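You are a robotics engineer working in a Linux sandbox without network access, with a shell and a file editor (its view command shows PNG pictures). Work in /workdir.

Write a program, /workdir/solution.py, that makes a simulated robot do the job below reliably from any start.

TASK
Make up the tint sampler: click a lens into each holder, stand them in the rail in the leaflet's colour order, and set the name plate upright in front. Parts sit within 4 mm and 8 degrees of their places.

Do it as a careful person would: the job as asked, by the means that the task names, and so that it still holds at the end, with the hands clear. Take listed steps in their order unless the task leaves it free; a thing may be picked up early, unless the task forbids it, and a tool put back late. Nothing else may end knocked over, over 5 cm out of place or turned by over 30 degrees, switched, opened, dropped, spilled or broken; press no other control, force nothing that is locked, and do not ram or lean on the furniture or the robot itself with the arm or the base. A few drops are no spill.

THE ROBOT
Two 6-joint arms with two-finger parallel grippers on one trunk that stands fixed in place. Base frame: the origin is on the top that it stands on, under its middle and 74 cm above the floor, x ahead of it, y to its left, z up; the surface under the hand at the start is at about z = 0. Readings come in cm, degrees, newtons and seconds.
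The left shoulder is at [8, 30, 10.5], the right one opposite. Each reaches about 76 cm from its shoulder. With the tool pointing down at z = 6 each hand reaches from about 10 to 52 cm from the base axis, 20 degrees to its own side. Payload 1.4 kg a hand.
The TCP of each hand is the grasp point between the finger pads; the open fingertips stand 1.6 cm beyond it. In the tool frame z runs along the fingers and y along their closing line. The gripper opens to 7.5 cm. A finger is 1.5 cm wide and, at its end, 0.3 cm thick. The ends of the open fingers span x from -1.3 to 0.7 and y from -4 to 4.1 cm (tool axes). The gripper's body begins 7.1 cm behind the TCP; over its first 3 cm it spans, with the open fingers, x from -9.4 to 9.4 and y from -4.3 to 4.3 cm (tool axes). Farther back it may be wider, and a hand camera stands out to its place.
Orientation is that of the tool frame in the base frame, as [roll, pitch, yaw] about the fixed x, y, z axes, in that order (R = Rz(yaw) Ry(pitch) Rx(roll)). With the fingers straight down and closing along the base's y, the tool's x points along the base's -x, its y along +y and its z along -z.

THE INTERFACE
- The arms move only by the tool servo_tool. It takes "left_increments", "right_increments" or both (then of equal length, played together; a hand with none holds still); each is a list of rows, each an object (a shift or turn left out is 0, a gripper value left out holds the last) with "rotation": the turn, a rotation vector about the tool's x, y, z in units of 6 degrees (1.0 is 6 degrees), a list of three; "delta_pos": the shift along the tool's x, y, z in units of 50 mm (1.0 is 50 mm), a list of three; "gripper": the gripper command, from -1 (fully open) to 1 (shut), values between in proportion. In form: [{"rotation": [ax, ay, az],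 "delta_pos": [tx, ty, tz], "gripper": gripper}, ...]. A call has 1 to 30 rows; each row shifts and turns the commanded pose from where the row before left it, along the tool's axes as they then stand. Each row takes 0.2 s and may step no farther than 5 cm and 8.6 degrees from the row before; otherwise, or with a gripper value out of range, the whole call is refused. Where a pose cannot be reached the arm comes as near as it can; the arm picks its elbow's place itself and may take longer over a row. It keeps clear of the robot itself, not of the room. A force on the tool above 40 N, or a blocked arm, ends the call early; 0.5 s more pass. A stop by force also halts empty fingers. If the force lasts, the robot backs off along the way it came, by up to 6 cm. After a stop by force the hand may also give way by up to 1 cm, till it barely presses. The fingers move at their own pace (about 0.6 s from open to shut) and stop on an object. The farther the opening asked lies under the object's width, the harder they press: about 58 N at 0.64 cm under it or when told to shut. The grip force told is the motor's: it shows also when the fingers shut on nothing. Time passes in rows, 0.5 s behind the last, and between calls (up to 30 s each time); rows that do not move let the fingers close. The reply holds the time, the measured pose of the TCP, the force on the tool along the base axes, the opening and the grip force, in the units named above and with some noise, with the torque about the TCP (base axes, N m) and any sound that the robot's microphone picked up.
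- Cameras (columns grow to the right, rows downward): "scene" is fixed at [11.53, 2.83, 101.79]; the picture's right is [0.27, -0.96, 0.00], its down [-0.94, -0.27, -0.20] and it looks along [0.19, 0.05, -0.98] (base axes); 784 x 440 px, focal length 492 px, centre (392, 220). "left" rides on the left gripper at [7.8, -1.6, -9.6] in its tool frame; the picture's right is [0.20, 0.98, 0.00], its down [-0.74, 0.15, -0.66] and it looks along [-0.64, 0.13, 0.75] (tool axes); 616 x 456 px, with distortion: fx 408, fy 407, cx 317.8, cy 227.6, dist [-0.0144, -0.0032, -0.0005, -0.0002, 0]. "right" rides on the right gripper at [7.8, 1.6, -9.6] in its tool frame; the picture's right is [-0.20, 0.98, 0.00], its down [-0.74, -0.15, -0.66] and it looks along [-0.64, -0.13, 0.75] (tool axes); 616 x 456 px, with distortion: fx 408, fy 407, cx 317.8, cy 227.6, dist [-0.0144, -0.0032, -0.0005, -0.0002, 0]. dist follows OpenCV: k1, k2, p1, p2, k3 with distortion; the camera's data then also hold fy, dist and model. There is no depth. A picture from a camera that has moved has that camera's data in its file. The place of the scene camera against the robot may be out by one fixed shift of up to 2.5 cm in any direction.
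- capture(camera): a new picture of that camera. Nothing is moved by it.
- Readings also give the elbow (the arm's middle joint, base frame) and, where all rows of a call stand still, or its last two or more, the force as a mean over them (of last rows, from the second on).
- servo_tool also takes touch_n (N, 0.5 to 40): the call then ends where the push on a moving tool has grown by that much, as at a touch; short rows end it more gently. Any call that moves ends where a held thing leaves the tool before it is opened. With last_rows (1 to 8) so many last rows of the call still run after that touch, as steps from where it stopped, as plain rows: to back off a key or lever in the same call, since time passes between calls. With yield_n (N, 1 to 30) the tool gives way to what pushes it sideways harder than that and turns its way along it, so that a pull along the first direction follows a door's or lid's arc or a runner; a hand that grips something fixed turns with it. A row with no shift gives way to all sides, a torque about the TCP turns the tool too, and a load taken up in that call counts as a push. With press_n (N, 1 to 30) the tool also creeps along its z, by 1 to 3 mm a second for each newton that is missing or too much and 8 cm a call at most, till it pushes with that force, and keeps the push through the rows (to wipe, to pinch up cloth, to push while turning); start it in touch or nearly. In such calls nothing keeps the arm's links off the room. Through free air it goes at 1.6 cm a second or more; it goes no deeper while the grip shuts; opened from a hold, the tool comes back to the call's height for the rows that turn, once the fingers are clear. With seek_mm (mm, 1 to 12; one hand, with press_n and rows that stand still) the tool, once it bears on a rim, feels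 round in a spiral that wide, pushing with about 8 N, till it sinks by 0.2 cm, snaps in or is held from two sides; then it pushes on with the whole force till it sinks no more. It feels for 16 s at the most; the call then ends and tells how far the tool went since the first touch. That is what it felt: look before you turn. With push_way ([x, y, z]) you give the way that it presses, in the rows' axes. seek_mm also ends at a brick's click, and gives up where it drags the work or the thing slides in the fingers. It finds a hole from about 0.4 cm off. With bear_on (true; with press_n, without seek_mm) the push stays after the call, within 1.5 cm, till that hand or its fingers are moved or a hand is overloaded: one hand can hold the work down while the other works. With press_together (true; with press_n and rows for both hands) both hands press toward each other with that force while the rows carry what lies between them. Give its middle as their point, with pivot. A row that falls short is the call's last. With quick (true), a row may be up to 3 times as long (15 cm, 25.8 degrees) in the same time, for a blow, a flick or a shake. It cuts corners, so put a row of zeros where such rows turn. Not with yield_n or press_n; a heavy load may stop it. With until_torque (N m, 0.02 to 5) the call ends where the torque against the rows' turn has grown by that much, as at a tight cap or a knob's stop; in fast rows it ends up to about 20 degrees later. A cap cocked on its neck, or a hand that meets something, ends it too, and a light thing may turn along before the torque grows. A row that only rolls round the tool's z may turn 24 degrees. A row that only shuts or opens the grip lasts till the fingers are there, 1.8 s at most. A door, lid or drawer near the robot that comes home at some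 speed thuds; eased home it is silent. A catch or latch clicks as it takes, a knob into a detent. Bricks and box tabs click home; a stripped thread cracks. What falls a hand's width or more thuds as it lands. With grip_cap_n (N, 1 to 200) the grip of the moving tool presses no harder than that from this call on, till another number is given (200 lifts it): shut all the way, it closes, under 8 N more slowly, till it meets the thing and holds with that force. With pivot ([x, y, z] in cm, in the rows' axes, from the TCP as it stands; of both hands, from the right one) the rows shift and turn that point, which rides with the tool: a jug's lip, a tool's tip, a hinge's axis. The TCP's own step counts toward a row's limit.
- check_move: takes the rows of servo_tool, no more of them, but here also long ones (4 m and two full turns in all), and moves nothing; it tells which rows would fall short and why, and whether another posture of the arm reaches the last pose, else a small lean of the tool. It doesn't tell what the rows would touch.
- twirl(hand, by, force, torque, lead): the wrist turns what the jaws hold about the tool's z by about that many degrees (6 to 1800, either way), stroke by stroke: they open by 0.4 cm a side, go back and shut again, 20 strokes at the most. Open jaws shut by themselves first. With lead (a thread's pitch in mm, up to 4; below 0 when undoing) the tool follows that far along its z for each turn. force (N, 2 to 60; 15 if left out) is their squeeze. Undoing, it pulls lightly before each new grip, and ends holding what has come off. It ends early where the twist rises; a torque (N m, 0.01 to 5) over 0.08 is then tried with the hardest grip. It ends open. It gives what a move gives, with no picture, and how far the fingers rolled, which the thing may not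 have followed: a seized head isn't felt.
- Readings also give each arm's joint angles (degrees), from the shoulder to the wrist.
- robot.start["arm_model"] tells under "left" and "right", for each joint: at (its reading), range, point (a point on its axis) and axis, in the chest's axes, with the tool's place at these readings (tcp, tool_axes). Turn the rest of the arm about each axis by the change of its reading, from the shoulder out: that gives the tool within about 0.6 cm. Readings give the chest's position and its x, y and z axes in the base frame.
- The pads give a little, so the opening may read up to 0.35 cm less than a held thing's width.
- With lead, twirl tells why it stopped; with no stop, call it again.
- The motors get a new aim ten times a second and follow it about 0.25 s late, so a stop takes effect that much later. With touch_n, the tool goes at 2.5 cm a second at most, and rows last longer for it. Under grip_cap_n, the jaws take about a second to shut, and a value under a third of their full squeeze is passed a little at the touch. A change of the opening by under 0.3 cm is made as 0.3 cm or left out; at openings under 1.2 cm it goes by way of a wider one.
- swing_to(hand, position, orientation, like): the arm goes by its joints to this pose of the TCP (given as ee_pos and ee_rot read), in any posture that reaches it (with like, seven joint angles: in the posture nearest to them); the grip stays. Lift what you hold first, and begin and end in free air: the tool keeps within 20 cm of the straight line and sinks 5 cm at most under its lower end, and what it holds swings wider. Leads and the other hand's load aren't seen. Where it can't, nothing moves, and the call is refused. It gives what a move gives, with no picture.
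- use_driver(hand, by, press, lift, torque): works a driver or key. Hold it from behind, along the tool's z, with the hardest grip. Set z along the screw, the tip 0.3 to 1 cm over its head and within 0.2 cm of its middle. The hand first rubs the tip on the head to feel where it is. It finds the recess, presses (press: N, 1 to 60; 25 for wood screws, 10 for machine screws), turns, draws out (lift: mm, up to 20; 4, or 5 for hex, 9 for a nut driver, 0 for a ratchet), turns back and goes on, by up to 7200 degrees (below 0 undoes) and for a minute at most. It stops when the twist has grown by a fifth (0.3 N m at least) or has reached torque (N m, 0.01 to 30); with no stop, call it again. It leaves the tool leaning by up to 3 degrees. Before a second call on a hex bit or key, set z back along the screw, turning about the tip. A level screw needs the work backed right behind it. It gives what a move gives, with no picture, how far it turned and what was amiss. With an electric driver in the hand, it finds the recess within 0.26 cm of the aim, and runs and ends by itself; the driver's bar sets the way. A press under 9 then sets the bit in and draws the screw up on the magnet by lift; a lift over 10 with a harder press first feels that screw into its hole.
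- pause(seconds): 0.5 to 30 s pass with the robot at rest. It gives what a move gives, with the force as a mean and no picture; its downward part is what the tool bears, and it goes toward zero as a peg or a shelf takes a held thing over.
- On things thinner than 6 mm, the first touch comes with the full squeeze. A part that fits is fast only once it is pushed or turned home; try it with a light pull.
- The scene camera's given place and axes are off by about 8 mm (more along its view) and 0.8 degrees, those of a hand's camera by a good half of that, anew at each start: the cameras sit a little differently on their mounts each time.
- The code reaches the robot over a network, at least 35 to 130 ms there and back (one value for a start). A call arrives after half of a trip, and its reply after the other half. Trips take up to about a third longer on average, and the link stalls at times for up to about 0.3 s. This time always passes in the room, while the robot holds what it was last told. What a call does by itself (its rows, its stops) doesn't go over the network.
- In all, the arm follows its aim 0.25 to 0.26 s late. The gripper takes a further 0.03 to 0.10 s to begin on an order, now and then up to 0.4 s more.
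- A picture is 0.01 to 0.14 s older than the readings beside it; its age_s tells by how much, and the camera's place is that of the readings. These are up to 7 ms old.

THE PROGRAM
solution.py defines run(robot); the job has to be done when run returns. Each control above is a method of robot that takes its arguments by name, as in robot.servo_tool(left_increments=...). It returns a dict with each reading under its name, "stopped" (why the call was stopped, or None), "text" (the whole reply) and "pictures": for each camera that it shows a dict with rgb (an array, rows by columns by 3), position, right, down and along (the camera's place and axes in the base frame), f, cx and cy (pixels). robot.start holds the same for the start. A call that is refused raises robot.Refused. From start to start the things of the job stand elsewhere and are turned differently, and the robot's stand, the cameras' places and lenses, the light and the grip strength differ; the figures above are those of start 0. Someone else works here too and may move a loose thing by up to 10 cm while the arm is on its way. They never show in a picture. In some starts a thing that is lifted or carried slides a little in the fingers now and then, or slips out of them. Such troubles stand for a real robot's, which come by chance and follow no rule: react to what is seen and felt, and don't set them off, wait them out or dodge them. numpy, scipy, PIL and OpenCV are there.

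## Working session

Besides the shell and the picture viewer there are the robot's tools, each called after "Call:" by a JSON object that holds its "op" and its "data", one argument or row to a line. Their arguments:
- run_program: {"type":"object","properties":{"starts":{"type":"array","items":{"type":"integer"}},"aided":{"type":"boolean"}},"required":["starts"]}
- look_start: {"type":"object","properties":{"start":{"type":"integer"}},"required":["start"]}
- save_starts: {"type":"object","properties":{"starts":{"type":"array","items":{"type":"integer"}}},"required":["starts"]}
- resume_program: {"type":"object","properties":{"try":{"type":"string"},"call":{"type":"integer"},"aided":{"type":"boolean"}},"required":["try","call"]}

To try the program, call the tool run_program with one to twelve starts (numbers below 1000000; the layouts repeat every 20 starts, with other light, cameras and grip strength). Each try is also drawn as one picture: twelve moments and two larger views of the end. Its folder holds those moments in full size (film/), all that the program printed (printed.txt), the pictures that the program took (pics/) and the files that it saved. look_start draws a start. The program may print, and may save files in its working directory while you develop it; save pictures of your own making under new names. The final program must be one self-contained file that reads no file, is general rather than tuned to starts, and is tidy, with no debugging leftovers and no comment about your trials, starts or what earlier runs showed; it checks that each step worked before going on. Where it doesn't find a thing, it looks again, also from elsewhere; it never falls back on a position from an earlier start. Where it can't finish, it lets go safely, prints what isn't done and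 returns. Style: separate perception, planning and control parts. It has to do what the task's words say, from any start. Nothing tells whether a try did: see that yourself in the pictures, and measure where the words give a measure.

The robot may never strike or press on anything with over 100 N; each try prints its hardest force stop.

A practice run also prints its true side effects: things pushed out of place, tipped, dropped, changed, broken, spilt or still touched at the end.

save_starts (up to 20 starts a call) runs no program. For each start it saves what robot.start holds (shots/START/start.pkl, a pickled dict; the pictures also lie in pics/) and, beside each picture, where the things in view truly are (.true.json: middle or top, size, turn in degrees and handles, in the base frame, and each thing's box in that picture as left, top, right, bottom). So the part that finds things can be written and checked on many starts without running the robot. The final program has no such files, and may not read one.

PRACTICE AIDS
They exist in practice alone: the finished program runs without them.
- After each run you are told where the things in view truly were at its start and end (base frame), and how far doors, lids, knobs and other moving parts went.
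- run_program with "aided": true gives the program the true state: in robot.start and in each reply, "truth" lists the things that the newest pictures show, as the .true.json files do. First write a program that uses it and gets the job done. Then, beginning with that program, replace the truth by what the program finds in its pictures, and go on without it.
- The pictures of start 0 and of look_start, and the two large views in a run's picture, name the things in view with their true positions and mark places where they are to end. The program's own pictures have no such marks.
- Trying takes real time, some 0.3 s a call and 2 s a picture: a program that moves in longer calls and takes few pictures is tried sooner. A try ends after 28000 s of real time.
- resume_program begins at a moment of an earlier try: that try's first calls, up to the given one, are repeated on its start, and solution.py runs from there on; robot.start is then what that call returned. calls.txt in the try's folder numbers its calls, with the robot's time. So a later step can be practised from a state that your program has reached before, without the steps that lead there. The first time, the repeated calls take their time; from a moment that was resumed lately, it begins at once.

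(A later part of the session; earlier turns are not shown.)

```bash
cd /workdir/dev; cat p4_find.py
```

```text
# ======================================================================================
# Perception: finding things
# ======================================================================================

CHART_CELL = 0.2
CHART_AREA = ((-34.0, 12.0), (-50.0, 50.0))


class Sighting:
    """A picture, and the true pose of the camera that took it."""

    def __init__(self, view, camera):
        self.view, self.camera = view, camera

    def read(self, image, points):
        """An image's values where these points are seen; NaN where they are not."""
        pixels = self.view.project(carry(inverse(self.camera), points))
        values = self.view.sample(image, pixels)
        values[~self.view.shows(pixels)] = np.nan
        return values


def level_grid(xs, ys, z):
    return np.stack(np.meshgrid(xs, ys, [z], indexing='ij'), -1)[:, :, 0]


def rough_stand_pose(sightings):
    """Where a pale board with a wooden stand on it, on a wooden table, matches the pictures best."""
    grid = level_grid(np.arange(0.0, 75.0), np.arange(-75.0, 75.0), BOARD_TOP + 0.5)
    neutral = np.zeros(grid.shape[:2])
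    for sighting in sightings:
        colour = sighting.read(cv2.GaussianBlur(sighting.view.smooth, (0, 0), 3), grid) + 5
        near = np.linalg.norm(grid - sighting.camera[:3, 3], axis=-1) < 45
        neutral += near * np.nan_to_num(np.clip((colour[..., 2] / colour[..., 0] - 0.68) / 0.15, -1, 1))
    offsets = level_grid(np.arange(-45.0, 46.0), np.arange(-55.0, 56.0), 0.0)
    best = (-np.inf, None)
    for yaw in range(-24, 25, 3):
        x, y = np.moveaxis(offsets @ turn(Z * yaw), -1, 0)[:2]
        on_board = (np.abs(x + STAND_BEHIND_BOARD_MIDDLE) < BOARD_HALF[0]) & (np.abs(y) < BOARD_HALF[1])
        at_stand = (x > -BASE_HALF[0]) & (np.abs(y) < BASE_HALF[1])
        may_be_leaflet = x > BOARD_HALF[0] - STAND_BEHIND_BOARD_MIDDLE + 3
        weight = 1.0 * (on_board & ~at_stand) + 0.5 * may_be_leaflet
        merit = cv2.filter2D(neutral, -1, weight, borderType=cv2.BORDER_CONSTANT)
        row, column = np.unravel_index(merit.argmax(), merit.shape)
        best = max(best, (merit.max(), flat_pose(*grid[row, column, :2], 0.0, yaw)), key=lambda option: option[0])
    return best[1]


def likely_poses(sighting, shape, z, count):
    """The level poses at this height where the shape's probes show the most contrast, best first."""
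    xs, ys = (np.arange(low, high, CHART_CELL) for low, high in CHART_AREA)
    grid = level_grid(xs, ys, z + shape.probes[0, 0, 2])
    chart = sighting.read(cv2.GaussianBlur(sighting.view.paleness, (0, 0), 1.5), grid)
    seen = np.isfinite(chart)
    if not seen.any():
        return []
    part = np.ix_(seen.any(1), seen.any(0))
    grid, chart = grid[part], chart[part]
    rim = int(np.abs(shape.probes).max() / CHART_CELL) + 8
    padded = np.pad(chart, rim, constant_values=np.nan)
    merit, best_yaw = np.zeros(chart.shape), np.zeros(chart.shape)
    for yaw in shape.yaws:
        total = np.zeros(chart.shape, np.float32)
        for pair in np.round(shape.probes @ turn(Z * yaw).T / CHART_CELL).astype(int) + rim:
            dark, pale = (padded[i:i + chart.shape[0], j:j + chart.shape[1]] for i, j, _ in pair)
            rise = np.clip(pale - dark, -0.5, 0.5)
            np.add(total, rise, out=total, where=np.isfinite(rise))
        best_yaw[total > merit] = yaw
        merit = np.maximum(merit, total)
    merit = cv2.GaussianBlur(merit, (0, 0), 1.0) / len(shape.probes)
    peaks = np.argwhere((merit == ndimage.maximum_filter(merit, 15)) & (merit > 0.12))
    peaks = sorted(map(tuple, peaks), key=lambda peak: -merit[peak])[:count]
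    return [flat_pose(*grid[peak][:2], z, best_yaw[peak]) for peak in peaks]


class Thing(Body):
    """A loose thing.  A kind of thing tells at which heights it may lie, and how the fingers hold it."""

    def __init__(self, frame):
        super().__init__(self.bare, frame, (0.1, 0.1, 0, 0, 0, 1.0))
        self.tint = None
        self.placed = False
        self.lost = False
        self.troubles = 0

    def share_in(self, sighting):
        """How much of the thing lies in the free part of a picture."""
        return np.isfinite(sighting.read(sighting.view.paleness, carry(self.frame, self.shape.probes[:, 0]))).mean()

    def stands_out(self, sighting):
        dark, pale = sighting.read(sighting.view.paleness, carry(self.frame, self.shape.probes)).T
        return np.sum(pale - dark > 0.08) > 0.75 * np.isfinite(pale - dark).sum()

    def middle(self):
        return carry(self.frame, self.shape.probes[:, 0].mean(0))


class Lens(Thing):
    name, count, bare = 'lens', SLOTS, LensShape()
    heights = (PEDESTAL_TOP + LENS_THICKNESS / 2, BOARD_TOP + LENS_THICKNESS / 2)
    symmetries = range(0, 360, 15)
    sure_support = 0.85
    held_gap, open_gap, release_gap = (3.6, 4.3), 6.0, 5.2


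class Holder(Thing):
    name, count, bare = 'holder', SLOTS, HolderShape(False)
    heights = (BOARD_TOP,)
    symmetries = (0,)
    sure_support = 0.82
    held_gap, open_gap, release_gap = (1.0, 1.55), 3.2, 2.6


class Plate(Thing):
    name, count, bare = 'name plate', 1, PlateShape()
    heights = (BOARD_TOP,)
    symmetries = (0, 180)
    sure_support = 0.7
    held_gap, open_gap, release_gap = (0.09, 0.45), 3.0, 1.6


def things_in(sighting, kind, known):
    """The things of a kind that a picture shows clearly, other than the known bodies."""
    found = []
    for z in kind.heights:
        for frame in likely_poses(sighting, kind.bare, z, kind.count + 2):
            thing = kind(frame)
            if thing.share_in(sighting) < 0.8 or any(is_same_place(thing, other) for other in known):
                continue
            thing.frame = nudged(frame, coarse_nudge(sighting.view, sighting.camera, thing, (0.6, 0.6, 0, 0, 0, 6), known))
            for reaches in ((6, 4, 3), (2,)):
                fit_bodies(sighting.view, sighting.camera, None, [thing], reaches, known)
            if thing.seen >= 25 and thing.support > kind.sure_support and thing.stands_out(sighting):
                found.append(thing)
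    distinct = []
    for thing in sorted(found, key=lambda thing: -thing.support):
        if not any(is_same_place(thing, other) for other in distinct):
            distinct.append(thing)
    return distinct


def is_same_place(thing, other):
    return type(thing) is type(other) and np.linalg.norm((thing.frame - other.frame)[:2, 3]) < 3.0


def fit_stand(view, camera, stand):
    """The camera's pose that fits the stand and the board best, from a rough one."""
    certainty = np.diag(np.array([2.0, 2.0, 1.5, 4.0, 4.0, 4.0]) ** -2.0)
    fits = []
    for shift in (np.zeros(3), X, -X, Y, -Y):
        start = shifted(camera, 1.5 * shift)
        start = nudged(start, coarse_shift(view, start, [stand], 60, rolls=(-4, -2, 0, 2, 4)))
        fitted, information = fit_bodies(view, camera, certainty, [stand], (20, 14, 12, 9, 6, 4, 3, 2), start=start)
        fits.append((stand.support, stand.seen, fitted, information))
    return max(fits, key=lambda fit: fit[0])


def fit_camera(view, expected, covariance, bodies, hiders):
    """The camera's pose by the known bodies, and the information about it; None if they do not fit the picture."""
    fits = []
    for search, rolls, reaches in ((0, (), (8, 5, 3, 2)), (20, (-1, 0, 1), (8, 5, 3, 2)),
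                                   (60, (-4, -2, 0, 2, 4), (14, 12, 9, 6, 4, 3, 2))):
        trials = [Body(body.shape, body.frame, body.slack) for body in bodies]
        start = nudged(expected, coarse_shift(view, expected, trials, search, hiders, rolls)) if search else None
        certainty = np.linalg.inv((9 + search) * covariance)
        camera, information = fit_bodies(view, expected, certainty, trials, reaches, hiders, start)
        seen = np.array([body.seen for body in trials])
        fitting = seen * [body.support for body in trials]
        gone = np.argmax((seen - fitting) * [body.slack.any() and body.support < 0.4 for body in trials])
        kept = (np.arange(len(trials)) != gone) | (gone == 0)
        support = fitting.sum() / max(1, seen.sum())
        print('  fit', search, round(support, 2), seen.sum())
        if fitting[kept].sum() > max(12, 0.65 * seen[kept].sum()):
            fits.append((support - 0.02 * np.sqrt(search / 2), camera, information))
            if support > 0.8:
                break
    return max(fits, key=lambda fit: fit[0])[1:] if fits else None


def tint_of(sighting, thing):
    """How much red, green and blue a lens, loose or in a holder, takes out of the board's white."""
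    radii = (1.5, 1.65, 1.8) if isinstance(thing, Lens) else (0.4, 0.8, 1.2)
    height = 0.0 if isinstance(thing, Lens) else RING_LEDGE
    inside, around = (sighting.read(sighting.view.smooth, carry(thing.frame, points)) for points in (
        np.concatenate([circle(radius, 16)[0] + Z * height for radius in radii]), circle(4.0, 48)[0]))
    around = around[np.isfinite(around[:, 0])]
    palest = around[around.min(1) >= np.percentile(around.min(1), 60)]
    return np.log(np.median(palest, axis=0) + 5) - np.log(np.nanmedian(inside, axis=0) + 5)


# ======================================================================================
# Perception: what is known about the bench
# ======================================================================================

class Bench:
    """The stand, the loose things and their props, kept up to date by every look."""

    def __init__(self):
        self.stand = Body(StandShape(), np.eye(4))
        self.things = []
        self.props = []
        self.held = None

    def all(self, kind):
        return [thing for thing in self.things if isinstance(thing, kind)]

    def resting(self):
        return [thing for thing in self.things if thing is not self.held and not thing.lost]

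    def bodies(self):
        return [self.stand] + self.resting() + self.props

    def lacks(self, kind):
        inside_holders = sum(holder.shape.filled for holder in self.all(Holder)) if kind is Lens else 0
        return sum(not thing.lost for thing in self.all(kind)) + inside_holders < kind.count

    def first_look(self, arm):
        """Tie an arm's estimate to the stand.  False if the picture does not show the stand clearly."""
        support, seen, camera, information = fit_stand(arm.view(), arm.true.camera(), self.stand)
        spread = np.sqrt(np.diag(np.linalg.inv(information + 1e-4 * np.eye(6))))
        print('first look', support, seen, spread)
        if support < 0.78 or seen < 120 or spread[:3].max() > 0.25:
            return False
        arm.true.correct(camera, information)
        return True

    def look(self, arm):
        """Take a picture, learn from it where the arm and the things are, and note what has gone."""
        view = arm.view()
        if arm.load is not None:
            self.watch_load(arm, view)
        bodies = [self.stand] + self.resting()
        fit = fit_camera(view, arm.true.camera(), arm.true.camera_covariance(), bodies, self.props)
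        if fit is None:
            return None
        print('look', arm.side, step_between(arm.tool(), fit[0] @ inverse(arm.true.mount)))
        arm.true.correct(*fit)
        frames = [body.frame for body in bodies]
        sighting = Sighting(view, arm.true.camera())
        fit_bodies(view, sighting.camera, None, bodies, (6, 3, 2), self.props)
        for thing, frame in zip(bodies[1:], frames[1:]):
            if thing.support < 0.6 or thing.seen < 15:
                thing.frame = frame
            thing.lost = thing.support < 0.35 and thing.seen >= 25 and thing.share_in(sighting) > 0.6
        for kind in (Holder, Lens, Plate):
            if self.lacks(kind):
                for thing in things_in(sighting, kind, self.bodies()):
                    self.admit(thing, sighting)
        return sighting

    def watch_load(self, arm, view):
        """Measure how the held thing sits in the fingers, then hide it from the rest of the look."""
        load, mount = arm.load, arm.true.mount
        trial = Body(load.shape, load.frame, (0.3, 0, 0.3, 0, 5.0, 0))
        fit_bodies(view, mount, None, [trial], (8, 5, 3, 2))
        print('  load', step_between(load.frame, trial.frame), round(trial.support, 2), trial.seen)
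        for solid in load.shape.solids:
            view.block(carry(inverse(mount) @ load.frame, solid.corners))

    def admit(self, thing, sighting):
        """Take in a thing that has come into view: a lost one, or one not seen before."""
        kind = type(thing)
        print('found', kind.name, thing.frame[:3, 3], round(yaw_of(thing.frame)), round(thing.support, 2))
        if kind is Lens:
            thing.tint = tint_of(sighting, thing)
        lost = [other for other in self.all(kind) if other.lost]
        if lost:
            found = min(lost, key=lambda other: np.linalg.norm(other.middle() - thing.middle()))
            found.frame, found.lost, found.placed = thing.frame, False, False
        elif self.lacks(kind):
            self.things.append(thing)
            foot = thing.frame @ pose(place=Z * (BOARD_TOP - thing.frame[2, 3]))
            if kind is Lens and thing.frame[2, 3] > PEDESTAL_TOP:
                self.props.append(Body(PropShape(disc(PEDESTAL_RADIUS, 0.0, PEDESTAL_TOP - BOARD_TOP)), foot))
            if kind is Plate:
                corners = box_corners(*np.outer(REST_HALF, (-1, 1)), (0.0, REST_HEIGHT))
                self.props.append(Body(PropShape(Solid(corners)), foot))
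```

```bash
cd /workdir/dev; cat p6_plan.py p7_control.py spy.py e7.py
```

```text
# ======================================================================================
# Planning
# ======================================================================================

DOWN = np.diag([-1.0, 1.0, -1.0])
LANE_X = -7.4
SHOULDER_HEIGHT = 10.5


def tool_pose(place, yaw=0.0, pitch=0.0):
    """Fingers down, then leaning forward by the pitch, then turned by the yaw."""
    return pose(turn(Z * yaw) @ turn(-Y * pitch) @ DOWN, place)


def bearing(arm, place):
    """The yaw of a place as seen from an arm's shoulder, and its distance."""
    offset = (place - arm.true.foot[:3, 3])[:2]
    return float(np.degrees(np.arctan2(offset[1], offset[0]))), float(np.linalg.norm(offset))


def strain_of(arm, joints):
    """How awkward a posture is: near a joint's end or near the arm's own shoulder.  Infinite if too much so."""
    chain = arm.chain
    tool = shifted(chain.forward(joints)[0], -chain.shoulder)
    camera = (tool @ arm.true.mount)[:3, 3]
    room = np.linalg.norm(camera - Z * min(camera[2], SHOULDER_HEIGHT))
    margin = min(chain.margin(joints), (joints[2] - chain.limits[2, 0]) / 3)
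    if margin < 2.5 or room < 9.6 or np.linalg.norm(tool[:2, 3]) < 13.5:
        return np.inf
    return (max(0.0, 10 - margin) / 5) ** 2 + max(0.0, 11 - room) ** 2


def posture_for(arm, tool):
    """Joint angles that put the tool there, and their strain."""
    yaw, distance = bearing(arm, tool[:3, 3])
    if not 12 < distance < 68:
        return None, np.inf
    guess = arm.chain.home.copy()
    guess[0] += yaw - yaw_of(arm.true.foot)
    guess[5] += wrapped(yaw - yaw_of(tool[:, 1:]) + 90)
    joints = solve_joints(arm.true.tool_and_slopes, tool, guess)
    return joints, np.inf if joints is None else strain_of(arm, joints)


def clearance(points, bodies):
    """How far these points keep from the bodies, the board and the leaflet's side of the table."""
    behind_board = BOARD_HALF[0] - STAND_BEHIND_BOARD_MIDDLE + 3.0
    least = min(points[:, 2].min() - BOARD_TOP, (behind_board + 0.3 * points[:, 2] - points[:, 0]).min())
    for body in bodies:
        own = carry(inverse(body.frame), points)
        least = min([least] + [solid.distance(own) for solid in body.shape.solids])
    return least


def load_points(load):
    if load is None:
        return np.zeros((0, 3))
    corners = np.concatenate([solid.corners for solid in load.shape.solids])
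    return carry(load.frame, np.r_[corners, [corner + (other - corner) * share for corner, other in
                                             zip(corners[:4], corners[4:8]) for share in (0.25, 0.5, 0.75)]])


def leg_between(arm, first, second, pace):
    """Postures that take the tool straight from one posture's place to another's, or None."""
    start, end = (arm.true.tool_and_slopes(joints)[0] for joints in (first, second))
    count = int(max(1, np.ceil(np.linalg.norm((end - start)[:3, 3]) / pace), np.ceil(np.abs(second - first).max() / 6)))
    postures = []
    for share in np.arange(1, count + 1) / count:
        guess = first + share * (second - first)
        tool = pose(arm.true.tool_and_slopes(guess)[0][:3, :3], (start + share * (end - start))[:3, 3])
        joints = solve_joints(arm.true.tool_and_slopes, tool, guess)
        if joints is None or arm.chain.margin(joints) < 1.0:
            return None
        postures.append(joints)
    return postures


def route_to(arm, target, bodies, gap, pace=1.6):
    """Postures that lead to the target clear of everything.  A load goes low, and round the stand if it can."""
    start = arm.tool()
    points = np.r_[hand_points(gap), load_points(arm.load)]
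    ends = [clearance(carry(tool, points), bodies) for tool in (start, target)]

    def is_clear(joints):
        tool = arm.true.tool_and_slopes(joints)[0]
        needed = [room - 0.1 + 0.25 * np.linalg.norm((tool - end)[:3, 3]) for room, end in zip(ends, (start, target))]
        near_start = np.abs(joints - arm.true.joints).max() < 10
        return (near_start or strain_of(arm, joints) < np.inf) and \
            clearance(carry(tool, points), bodies) > min([1.2] + needed)

    def cost(keys):
        places = np.array([key[:3, 3] for key in keys])
        along = np.concatenate([np.linspace(first, second, 8) for first, second in zip(places, places[1:])])
        over_stand = np.mean((along[:, 0] > -BASE_HALF[0] - 2) & (np.abs(along[:, 1]) < BASE_HALF[1] + 2))
        return np.linalg.norm(np.diff(places, axis=0), axis=1).sum() + 150 * over_stand * (arm.load is not None)

    options = []
    for height, lane in itertools.product((0.0, 7.0, 9.0, 12.0), (None, LANE_X, 2 * LANE_X)):
        first, last = (shifted(end, Z * max(0.0, height - end[2, 3])) for end in (start, target))
        vias = [] if lane is None else [shifted(end, X * min(0.0, lane - end[0, 3])) for end in (first, last)]
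        options.append([start, first] + vias + [last, target])
    for keys in sorted(options, key=cost):
        route = [arm.true.joints]
        for before, key in zip(keys, keys[1:]):
            if np.abs(key - before).max() > 1e-6:
                joints = posture_for(arm, key)[0]
                leg = None if joints is None else leg_between(arm, route[-1], joints, pace)
                if leg is None or not all(map(is_clear, leg)):
                    break
                route += leg + leg[-1:]
        else:
            return route[1:-1] or route
    raise Trouble(f'the {arm.side} arm has no clear way to {target[:3, 3].round(1)}')


def viewpoint(arm, place, bodies, swing=0.0, distance=12.0):
    """A pose from which the arm's camera has this place in the free part of its picture, or None."""
    yaw = bearing(arm, place)[0]
    for pitch, extra in itertools.product((0, 10, -10, 25, 40), (0, 30, -30, 60, -60)):
        tool = tool_pose(place, yaw + swing + extra, pitch) @ pose(place=(2.2, 0.0, -distance))
        points = carry(tool, np.r_[hand_points(0.0), load_points(arm.load)])
        if posture_for(arm, tool)[1] < 2 and clearance(points, bodies) > 2:
            return tool
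    return None


# ======================================================================================
# Control: moving an arm
# ======================================================================================

WIDEST_GAP = 7.5
ROWS_A_CALL = 30
FINE = (0.05, 0.05, 0.05, 0.7, 0.7, 0.7)
JOINT_STIFFNESS = np.array([1.4, 1.4, 1.4, 0.175, 0.175, 0.175])  # N m a degree
FAIR = (0.12, 0.12, 0.12, 1.2, 1.2, 1.2)


class Trouble(Exception):
    """A step could not be done."""


def read_pose(reply, side):
    return pose(Rotation.from_euler('xyz', reply[side + '_ee_rot'], degrees=True).as_matrix(), reply[side + '_ee_pos'])


def rows_between(first, second, longest=4.8, widest=8.2):
    """Rows of the servo tool that lead from one commanded pose to another."""
    step = step_between(first, second)
    count = int(max(1, np.ceil(np.linalg.norm(step[:3]) / longest), np.ceil(np.linalg.norm(step[3:]) / widest)))
    return [{'delta_pos': (turn(step[3:] * i / count).T @ step[:3] / count / 5).tolist(),
             'rotation': (step[3:] / count / 6).tolist()} for i in range(count)]


class Friction:
    """How far each joint trails its command, and what kick frees it for a small step."""

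    WIDTH = np.array([0.42, 1.08, 1.0, 0.68, 0.65, 0.58])
    LATE_ROWS = np.array([0.0, 0.0, 0.0, 1.2, 1.2, 1.2])
    SCATTER = 0.1
    KICK_YIELD = np.array([0.3, 0.35, 0.55, 0.4, 0.3, 0.35])
    LARGEST_KICK = 0.5

    def __init__(self):
        self.values = np.c_[np.zeros(6), self.WIDTH]
        self.covariance = np.tile(np.diag([0.2, 0.12]) ** 2, (6, 1, 1))
        self.breakaway = np.tile([0.2, 0.6, 0.4, 0.3, 0.55, 0.3], (2, 1)).T

    def lead(self, way):
        return self.values[:, 0] + self.values[:, 1] * way

    def kick(self, change):
        """The lead that, kept up for one row, moves each joint by this much."""
        way = np.sign(change)
        return self.lead(way) + way * self.breakaway[range(6), (way > 0).astype(int)] + change / self.KICK_YIELD

    def doubt(self, degrees):
        self.covariance += np.diag([degrees, degrees / 2]) ** 2

    def learn_lead(self, way, lead):
        self.doubt(0.05)
        for j in np.flatnonzero(way):
            slope = np.array([1.0, way[j]])
            spread = self.covariance[j] @ slope
            gain = spread / (slope @ spread + 0.18 ** 2)
            self.values[j] += gain * np.clip(lead[j] - slope @ self.values[j], -0.6, 0.6)
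            self.covariance[j] -= np.outer(gain, spread)

    def learn_kick(self, asked, moved):
        for j in np.flatnonzero(asked):
            way = np.sign(asked[j])
            lacking = np.clip(way * (asked[j] - moved[j]) / self.KICK_YIELD[j], -0.6, 0.6)
            self.breakaway[j, int(way > 0)] += 0.45 * lacking
        self.breakaway = np.clip(self.breakaway, -0.3, 1.5)


class Arm:
    """One arm.  Its targets are true poses of the tool."""

    def __init__(self, robot, side):
        self.robot, self.side = robot, side
        self.chain = Chain(robot.start, side)
        self.command = read_pose(robot.start, side)
        self.true = TrueArm(self.chain, inverse(self.command) @ stated_camera_pose(robot.start['pictures'][side]))
        self.friction = Friction()
        self.aim = self.chain.home
        self.load = None
        self.heard = ''
        self.note(robot.start)

    def note(self, reply):
        coarse = np.array(reply[self.side + '_joint angles'])[self.chain.moving]
        fine = solve_joints(self.chain.tool_and_slopes, read_pose(reply, self.side), coarse)
        self.true.follow(coarse if fine is None else fine)
        self.gap = reply[self.side + '_finger_gap']
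        self.force = np.array(reply.get(self.side + '_mean force', reply[self.side + '_force']))
        self.heard += str(reply.get('heard', ''))

    def tool(self):
        return self.true.tool()

    def send(self, aims, rest=0, gap=None):
        """Command joint angles, a row each, then rest for some rows."""
        rows = []
        for aim in aims:
            command = self.chain.forward(aim)[0]
            rows += rows_between(self.command, command)
            self.command, self.aim = command, aim
        rows += [{} for _ in range(rest)]
        if gap is not None:
            rows[0]['gripper'] = float(np.clip(1 - 2 * gap / WIDEST_GAP, -1, 1))
        for first in range(0, len(rows), ROWS_A_CALL):
            reply = self.robot.servo_tool(**{self.side + '_increments': rows[first:first + ROWS_A_CALL]})
            self.note(reply)
            if reply['stopped'] or 'out of reach' in reply['text']:
                self.aim, self.command = self.true.joints, read_pose(reply, self.side)
                self.friction.doubt(0.7)
                raise Trouble(f"the {self.side} arm stopped: {reply['stopped'] or 'it fell short'}")

    def relax(self):
        """Give the command under which friction holds each joint best where it is."""
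        self.send([self.true.joints + self.friction.lead(0)])

    def set_gap(self, gap):
        self.relax()
        self.send([], 3, gap)

    def follow(self, route, rest=2, gap=None, free=True):
        """Go through joint angles, a row each, leading every joint by its friction and its lateness."""
        route = [self.true.joints] + list(route)
        ways = np.clip(np.diff(route, axis=0) / 0.03, -1, 1)
        aims = np.array([self.true.motor_angles(joints) + self.friction.lead(way)
                         for joints, way in zip(route, np.r_[ways[:1], ways])])
        rows = np.arange(len(aims))
        aims = np.array([np.interp(rows + late, rows, aim) for aim, late in zip(aims.T, Friction.LATE_ROWS)]).T
        self.send(aims, rest, gap)
        if free and rest:
            moving = np.abs(route[-1] - route[max(0, len(route) - 5)]) > 0.8
            self.friction.learn_lead(np.trunc(ways[-1]) * moving, self.aim - self.true.joints)

    def joints_for(self, tool, guess):
        joints = solve_joints(self.true.tool_and_slopes, tool, guess)
        if joints is None or self.chain.margin(joints) < 1.0:
            raise Trouble(f'the {self.side} arm cannot reach {tool[:3, 3].round(1)}')
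        return joints

    def slide(self, target, pace=0.5, gap=None, free=True):
        """Go straight to the target, by so many cm a row."""
        start, route = self.tool(), [self.true.joints]
        step = step_between(start, target)
        count = int(max(1, np.ceil(np.linalg.norm(step[:3]) / pace), np.ceil(np.linalg.norm(step[3:]) / pace / 2.5)))
        for i in range(count):
            route.append(self.joints_for(nudged(start, step * (i + 1) / count), route[-1]))
        self.follow(route[1:], 2, gap, free)

    def settle(self, target, tolerance=FINE, tries=12):
        """Nudge single joints till the tool is within the tolerance, given along and about its axes."""
        tolerance = np.array(tolerance)
        for attempt in range(tries + 1):
            tool, slopes = self.true.tool_and_slopes(self.true.joints)
            error = step_between(tool, target) / tolerance
            if np.abs(error).max() <= 1 or attempt == tries:
                return np.abs(error).max()
            before = self.true.joints
            change = self.true.motor_angles(before + best_nudge(slopes / tolerance[:, None], error)) - before
            kicked = np.abs(change) < Friction.LARGEST_KICK
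            way = np.sign(change) * ~kicked
            last = before + change * ~kicked + self.friction.lead(way)
            self.send([np.where(kicked, before + self.friction.kick(change), last), last], int(way.any()))
            self.friction.learn_lead(way, self.aim - self.true.joints)
            self.friction.learn_kick(change * kicked, self.true.joints - before)

    def press(self, target, point, force):
        """Aim at the target, and beyond it by what makes this point of the tool push with the force."""
        joints = self.joints_for(target, self.true.joints)
        tool, axes, points = self.chain.forward(joints)
        own_force = tool[:3, :3] @ target[:3, :3].T @ force
        torques = (axes * np.cross(carry(tool, point) - points, own_force)).sum(1) / 100
        yields = torques / JOINT_STIFFNESS
        aim = joints + yields + self.friction.lead(np.clip(yields / 0.5, -1, 1))
        self.send([(self.aim + aim) / 2, aim], 2)

    def picture(self):
        return self.robot.capture(camera=self.side)['pictures'][self.side]

    def view(self):
        view = View(self.picture())
        block_fingers(view, self.true.mount, self.gap)
        return view

    def find_own_camera(self):
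        pictures = []
        for gap in (WIDEST_GAP, 0.0, 4.0):
            self.set_gap(gap)
            pictures.append((self.picture(), self.gap))
        self.true.mount = fit_mount(pictures, self.true.mount)


def best_nudge(slopes, error):
    """The turn of some joints that should leave the least error, given that each one slips a little."""
    best = (np.inf, None)
    for chosen in itertools.product((False, True), repeat=6):
        if any(chosen):
            used = slopes[:, chosen]
            change = np.zeros(6)
            change[list(chosen)] = np.linalg.lstsq(used, error, rcond=None)[0]
            cost = np.sum((error - slopes @ change) ** 2) + Friction.SCATTER ** 2 * np.sum(used ** 2)
            best = min(best, (cost, change), key=lambda option: option[0])
    return best[1]
import pickle
class Spy:
    def __init__(s,r): s.r=r; s.start=r.start; s.log=[]; s.Refused=r.Refused
    def __getattr__(s,n):
        f=getattr(s.r,n)
        def g(**k):
            o=f(**k); s.log.append((n,k,o)); return o
        return g
import builtins
_f=None
def print(*a):
    global _f
    _f=_f or open("log.txt","w"); builtins.print(*a,file=_f,flush=True)
def run(robot):
    robot=Spy(robot)
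    try: go(robot)
    finally: pickle.dump((robot.start,robot.log),open('log.pkl','wb'))
np.set_printoptions(precision=2,suppress=True,linewidth=200)
def go(robot):
    bench=Bench(); arms=[Arm(robot,s) for s in ('right','left')]; out=[]
    def travel(a,T,gap=0.0): a.follow(route_to(a,T,bench.bodies(),gap),gap=gap)
    for a in arms:
        sg=1 if a.side=='left' else -1
        a.find_own_camera(); S=[]
        for p,yaw in (((27,sg*27,13),0),((25,sg*14,13),-sg*15)):
            a.slide(tool_pose(p,yaw),2,gap=0); S.append(Sighting(a.view(),a.true.camera()))
        F=rough_stand_pose(S); print('rough',F[:3,3],yaw_of(F)); a.true.refer_to(F)
        for sw in (0,25,-25):
            travel(a,viewpoint(a,np.array([-8,sg*17.,1]),bench.bodies(),sw))
            if bench.first_look(a): break
        for p,sw in (((-14.5,9),-15),((-14.5,22),15),((-14.5,33),sg*30),((-1.5,31),0),((-1.5,31),-sg*35),((-14.5,0),0)):
            T=viewpoint(a,np.array([p[0],sg*p[1],1]),bench.bodies(),sw)
            if T is None: print('no viewpoint',p); continue
            travel(a,T); s=bench.look(a); out.append(('survey',a.side,len(robot.log)-1,a.true.camera(),a.true.mount,a.gap))
        for p,yaw,pitch in (((-8,sg*9,13),-sg*5,35),((-6,sg*3,13),-sg*10,45)):
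            try: travel(a,tool_pose(p,yaw,pitch))
            except Trouble as t: print(t); continue
            s=bench.look(a); out.append(('leaflet',a.side,len(robot.log)-1,a.true.camera(),a.true.mount,a.gap))
        travel(a,a.true.foot@tool_pose((22,sg*7,12),sg*15,15))
    print([(k.name,len(bench.all(k))) for k in (Lens,Holder,Plate)])
    for t in bench.things: print(t.name,t.middle(),round(yaw_of(t.frame)),t.tint,t.lost)
    pickle.dump((out,[(t.name,t.frame,t.tint) for t in bench.things]),open('out.pkl','wb'))
```

```bash
cd /workdir/runs; for d in 014_start*; do echo "== $d"; grep -E "^\[\(|no viewpoint|first look|Trouble|arm " $d/log.txt | cut -c1-150; echo "fits:" $(grep -E "^  fit" $d/log.txt | awk '{printf "%s:%s ", $2,$3}'); done
```

```text
== 014_start100
first look 0.9012345679012346 486 [0.06 0.05 0.04 0.1  0.12 0.03]
first look 0.9388489208633094 278 [0.05 0.1  0.02 0.2  0.09 0.06]
[('lens', 7), ('holder', 7), ('name plate', 0)]
fits: 0:0.92 0:0.94 0:0.98 0:0.93 0:0.93 0:0.92 0:0.96 0:0.89 0:0.65 20:0.94 0:0.96 0:0.98 0:0.97 0:0.93 0:0.98 0:0.96 0:0.96
== 014_start103
first look 0.9280575539568345 417 [0.06 0.04 0.04 0.1  0.13 0.03]
first look 0.9481268011527377 347 [0.06 0.08 0.04 0.18 0.13 0.03]
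[('lens', 7), ('holder', 7), ('name plate', 1)]
fits: 0:0.68 20:0.91 0:0.95 0:1.0 0:0.97 0:0.93 0:0.94 0:0.48 20:0.93 0:0.97 0:0.8 0:0.91 0:0.99 0:0.92 0:0.94 0:0.94 0:0.89 0:0.93
== 014_start106
first look 0.8888888888888888 450 [0.06 0.05 0.04 0.1  0.11 0.03]
first look 0.939209726443769 329 [0.07 0.09 0.05 0.19 0.15 0.03]
[('lens', 7), ('holder', 7), ('name plate', 1)]
fits: 0:0.92 0:0.96 0:0.97 0:0.96 0:0.94 0:0.94 0:0.9 0:0.91 0:0.95 0:0.95 0:0.98 0:0.92 0:0.91 0:0.94 0:0.88 0:0.89
== 014_start107
first look 0.9296116504854369 412 [0.06 0.08 0.05 0.15 0.1  0.04]
first look 0.9764309764309764 297 [0.05 0.1  0.03 0.21 0.09 0.05]
[('lens', 7), ('holder', 7), ('name plate', 0)]
fits: 0:0.91 0:0.97 0:0.99 0:0.96 0:0.96 0:0.93 0:0.96 0:0.9 0:0.7 20:0.95 0:0.96 0:0.99 0:0.93 0:0.97 0:0.95 0:0.96 0:0.95
== 014_start108
first look 0.9295774647887324 426 [0.06 0.05 0.04 0.1  0.11 0.03]
first look 0.962059620596206 369 [0.08 0.09 0.06 0.18 0.15 0.03]
[('lens', 7), ('holder', 7), ('name plate', 0)]
fits: 0:0.88 0:0.93 0:0.97 0:0.95 0:0.91 0:0.96 0:0.96 0:0.89 0:0.95 0:0.95 0:0.99 0:0.92 0:0.94 0:0.93 0:0.95 0:0.96
== 014_start109
first look 0.6422764227642277 246 [0.1  0.13 0.04 0.25 0.16 0.1 ]
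first look 0.8534704370179949 389 [0.07 0.09 0.05 0.19 0.14 0.04]
first look 0.8651452282157677 482 [0.04 0.06 0.04 0.12 0.08 0.05]
[('lens', 7), ('holder', 7), ('name plate', 0)]
fits: 0:0.81 0:0.7 20:0.91 0:0.83 0:0.97 0:0.95 0:0.87 0:0.86 0:0.89 0:0.9 0:0.92 0:0.93 0:0.93 0:0.92 0:0.87 0:0.92 0:0.91
== 014_start110
first look 0.9695945945945946 296 [0.05 0.1  0.03 0.2  0.1  0.04]
first look 0.9828571428571429 350 [0.07 0.09 0.04 0.19 0.13 0.03]
[('lens', 7), ('holder', 7), ('name plate', 0)]
fits: 0:0.93 0:0.96 0:1.0 0:0.94 0:0.94 0:0.94 0:0.95 0:0.9 0:0.91 0:0.98 0:0.98 0:0.98 0:0.94 0:0.96 0:0.96 0:0.95
== 014_start112
first look 0.959731543624161 298 [0.05 0.09 0.03 0.19 0.1  0.05]
first look 0.4318529862174579 653 [0.06 0.07 0.06 0.16 0.14 0.07]
first look 0.9114583333333334 384 [0.07 0.05 0.04 0.1  0.16 0.03]
[('lens', 7), ('holder', 6), ('name plate', 1)]
fits: 0:0.92 0:0.96 0:0.99 0:0.95 0:0.93 0:0.94 0:0.96 0:0.92 0:0.35 20:0.58 60:0.89 0:0.98 0:0.9 0:0.95 0:0.91 0:0.93 0:0.95 0:0.96
== 014_start114
first look 0.9769736842105263 304 [0.06 0.09 0.03 0.19 0.11 0.05]
first look 0.9559471365638766 454 [0.06 0.08 0.05 0.16 0.11 0.04]
[('lens', 7), ('holder', 7), ('name plate', 0)]
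fits: 0:0.94 0:0.98 0:1.0 0:0.98 0:0.98 0:0.95 0:0.97 0:0.94 0:0.94 0:0.95 0:0.9 0:0.92 0:0.92 0:0.9 0:0.92 0:0.89
== 014_start117
first look 0.972972972972973 407 [0.08 0.09 0.05 0.18 0.14 0.03]
first look 0.9315476190476191 336 [0.07 0.09 0.04 0.19 0.15 0.04]
[('lens', 7), ('holder', 7), ('name plate', 0)]
fits: 0:0.91 0:0.94 0:0.96 0:0.93 0:0.92 0:0.95 0:0.97 0:0.94 0:0.7 20:0.94 0:0.95 0:0.87 0:0.93 0:0.94 0:0.95 0:0.91 0:0.95
== 014_start118
first look 0.8418604651162791 215 [0.06 0.06 0.03 0.13 0.12 0.05]
first look 0.9402985074626866 469 [0.05 0.06 0.05 0.12 0.08 0.05]
[('lens', 7), ('holder', 7), ('name plate', 0)]
fits: 0:0.91 0:0.95 0:0.22 20:0.97 0:0.96 0:0.96 0:0.93 0:0.19 20:0.36 60:0.33 0:0.34 20:0.31 60:0.32 0:0.96 0:0.96 0:0.92 0:1.0 0:0.95 0:0.95 0:0.92 0:0.95
== 014_start119
first look 0.9357798165137615 327 [0.1  0.1  0.05 0.21 0.19 0.03]
first look 0.843298969072165 485 [0.04 0.04 0.03 0.09 0.09 0.03]
[('lens', 7), ('holder', 7), ('name plate', 0)]
fits: 0:0.92 0:0.94 0:1.0 0:0.95 0:0.95 0:0.96 0:0.97 0:0.93 0:0.45 20:0.95 0:0.97 0:0.95 0:0.98 0:0.93 0:0.95 0:0.48 20:0.91 0:0.98
```

```bash
cd /workdir/runs; cat 014_start100/log.txt | cut -c1-160; ls 014_start100 014_start100/pics; cat 014_start100/printed.txt | head -60
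```

```text
rough [44.  7.  0.] 0.0
first look 0.9012345679012346 486 [0.06 0.05 0.04 0.1  0.12 0.03]
  fit 0 0.92 278
look right [ 0.1  -0.23  0.09  0.43  0.3  -0.04]
found holder [-12.1    8.37   0.9 ] 2 1.0
found holder [-12.1   -0.02   0.9 ] 0 0.99
found holder [-12.1   -8.41   0.9 ] -3 0.97
  fit 0 0.94 450
look right [-0.16 -0.14  0.1  -0.23  0.28 -0.3 ]
found holder [-11.96 -25.23   0.9 ] -2 1.0
found holder [-11.98 -16.87   0.9 ] 4 0.97
found lens [ -4.89 -26.99   2.3 ] -6 1.0
found lens [  2.53 -26.96   2.3 ] -6 1.0
found lens [ -4.86 -34.47   2.3 ] -4 0.98
  fit 0 0.98 282
look right [ 0.02 -0.03  0.01 -0.39  0.    0.08]
  fit 0 0.93 297
look right [ 0.11 -0.07 -0.02  0.04  0.27  0.08]
  fit 0 0.93 506
look right [ 0.1   0.04  0.11  0.02 -0.01  0.02]
  fit 0 0.92 650
look right [-0.06 -0.06 -0.04 -0.02  0.19 -0.03]
found holder [-12.16  25.3    0.9 ] 3 1.0
found holder [-12.15  16.85   0.9 ] -4 1.0
  fit 0 0.96 387
look right [-0.01  0.13  0.01  0.01 -0.2   0.05]
  fit 0 0.89 178
look right [ 0.   -0.03  0.03  0.22 -0.19 -0.03]
rough [43.  7.  0.] -3.0000000000000004
first look 0.9388489208633094 278 [0.05 0.1  0.02 0.2  0.09 0.06]
  fit 0 0.65 881
  fit 20 0.94 882
look left [ 0.78 -0.13  0.12 -0.36  0.19 -0.13]
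  fit 0 0.96 502
look left [-0.17 -0.04 -0.07  0.02  0.09 -0.23]
  fit 0 0.98 87
look left [-0.16 -0.21  0.17  0.1   0.07  0.23]
found lens [-4.93 34.52  2.3 ] -6 1.0
found lens [-4.93 27.03  2.3 ] -1 1.0
found lens [ 2.56 34.53  2.3 ] -6 0.98
  fit 0 0.97 234
look left [-0.02  0.05 -0.07 -0.19  0.04 -0.16]
found lens [ 2.47 27.01  2.3 ] -6 1.0
  fit 0 0.93 751
look left [-0.14  0.1  -0.07 -0.52  0.24  0.14]
  fit 0 0.98 957
look left [-0.12  0.15  0.01  0.07  0.07  0.04]
  fit 0 0.96 404
look left [ 0.03  0.04  0.02  0.03 -0.12  0.17]
  fit 0 0.96 192
look left [-0.04  0.   -0.02 -0.01 -0.22  0.  ]
[('lens', 7), ('holder', 7), ('name plate', 0)]
holder [-14.52   8.32   1.3 ] 2 None False
holder [-14.51  -0.02   1.3 ] 0 None False
holder [-14.5   -8.29   1.3 ] -3 None False
holder [-14.51 -25.13   1.3 ] -2 None False
holder [-14.5  -16.99   1.3 ] 4 None False
lens [ -5.01 -27.02   2.3 ] -6 [1.42 0.61 1.14] False
lens [  2.52 -27.04   2.3 ] -6 [0.16 0.76 1.53] False
lens [ -5.   -34.52   2.3 ] -4 [0.63 0.92 0.34] False
holder [-14.48  25.05   1.3 ] 3 None False
holder [-14.51  16.96   1.3 ] -4 None False
lens [-5.01 34.5   2.3 ] -6 [1.22 1.18 1.12] False
lens [-5.  27.   2.3] -1 [0.14 0.79 0.52] False
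lens [ 2.48 34.5   2.3 ] -6 [0.08 0.21 1.13] False
lens [ 2.5  27.02  2.3 ] -6 [1.33 0.79 0.21] False
014_start100:
calls.txt
film
film.png
log.pkl
log.txt
out.pkl
pics
printed.txt
solution.py

014_start100/pics:
000_left.json
000_left.png
000_right.json
000_right.png
000_scene.json
000_scene.png
003_right.json
003_right.png
006_right.json
006_right.png
010_right.json
010_right.png
012_right.json
012_right.png
015_right.json
015_right.png
017_right.json
017_right.png
020_right.json
020_right.png
022_right.json
022_right.png
025_right.json
025_right.png
027_right.json
027_right.png
030_right.json
030_right.png
033_right.json
033_right.png
036_right.json
036_right.png
038_right.json
038_right.png
043_left.json
043_left.png
046_left.json
046_left.png
050_left.json
050_left.png
052_left.json
052_left.png
055_left.json
055_left.png
057_left.json
057_left.png
060_left.json
060_left.png
063_left.json
063_left.png
065_left.json
065_left.png
068_left.json
068_left.png
072_left.json
072_left.png
075_left.json
075_left.png
077_left.json
077_left.png
080_left.json
080_left.png
```

```bash
cd /workdir/dev; cat dbg.py rp2.py mont.py; R=../runs; python3 mont.py m1.png 3 0.7 $R/014_start100/pics/{020,022,025}_right.png $R/014_start107/pics/{020,022,025}_right.png; ls $R/014_start107/pics | tr '\n' ' '
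```

```text
import cv2,numpy as np
def overlay(S,view,camera,bodies,hiders=(),scale=1.5,mask=True):
    im=view.rgb[:,:,::-1].copy()
    if mask: 
        c,_=cv2.findContours(view.blocked,cv2.RETR_EXTERNAL,cv2.CHAIN_APPROX_NONE); cv2.drawContours(im,c,-1,(255,128,0),1)
    im=cv2.resize(im,None,fx=scale,fy=scale,interpolation=cv2.INTER_CUBIC)
    for b in bodies:
        pts,ways,con=S.visible_edges(view,camera,b,list(bodies)+list(hiders))
        if not len(pts): continue
        T=S.inverse(camera)@b.frame
        uv,n=view.pixels_and_normals(S.carry(T,pts),ways@T[:3,:3].T)
        d,w=view.find_edges(uv,n,con,2)
        for u,ok in zip(uv,(abs(d)<1)&(w>3)): cv2.circle(im,tuple(np.round(((u+0.5)*scale-0.5)*8).astype(int)),8,(0,255,0) if ok else (0,0,255),-1,cv2.LINE_8,3)
    return np.ascontiguousarray(im[::-1,::-1])
"""replays a logged run through a program: Fake robot returns the logged replies in order (only valid while the calls match in kind)"""
import pickle
class Replay:
    class Refused(Exception): pass
    def __init__(s,path): s.start,s.all=pickle.load(open(path+'/log.pkl','rb')); s.log=[]
    def __getattr__(s,n):
        def g(**k):
            if len(s.log)>=len(s.all): raise EOFError
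            e=s.all[len(s.log)]
            assert e[0]==n,(len(s.log),e[0],n)
            s.log.append(e); return e[2]
        return g
import sys,cv2,numpy as np,os
def mont(files,out,cols=3,flip=True,scale=1.0):
    ims=[]
    for f in files:
        im=cv2.imread(f) if isinstance(f,str) else f
        if flip and im.shape[1]==616: im=im[::-1,::-1]
        im=cv2.resize(np.ascontiguousarray(im),None,fx=scale,fy=scale,interpolation=cv2.INTER_AREA if scale<1 else cv2.INTER_CUBIC)
        if isinstance(f,str): cv2.putText(im,os.path.basename(f)[:-4],(4,16),0,0.5,(0,255,255),1)
        ims.append(im)
    H=max(i.shape[0] for i in ims);W=max(i.shape[1] for i in ims)
    rows=(len(ims)+cols-1)//cols
    M=np.zeros((H*rows,W*cols,3),np.uint8)
    for k,im in enumerate(ims): M[k//cols*H:k//cols*H+im.shape[0],k%cols*W:k%cols*W+im.shape[1]]=im
    cv2.imwrite(out,M)
if __name__=='__main__':
    mont(sys.argv[4:],sys.argv[1],int(sys.argv[2]),scale=float(sys.argv[3]))
000_left.json 000_left.png 000_right.json 000_right.png 000_scene.json 000_scene.png 003_right.json 003_right.png 006_right.json 006_right.png 010_right.json 010_right.png 012_right.json 012_right.png 015_right.json 015_right.png 017_right.json 017_right.png 020_right.json 020_right.png 022_right.json 022_right.png 025_right.json 025_right.png 027_right.json 027_right.png 030_right.json 030_right.png 033_right.json 033_right.png 035_right.json 035_right.png 038_right.json 038_right.png 043_left.json 043_left.png 046_left.json 046_left.png 050_left.json 050_left.png 052_left.json 052_left.png 055_left.json 055_left.png 057_left.json 057_left.png 060_left.json 060_left.png 063_left.json 063_left.png 065_left.json 065_left.png 068_left.json 068_left.png 070_left.json 070_left.png 073_left.json 073_left.png 075_left.json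 075_left.png 078_left.json 078_left.png 
```

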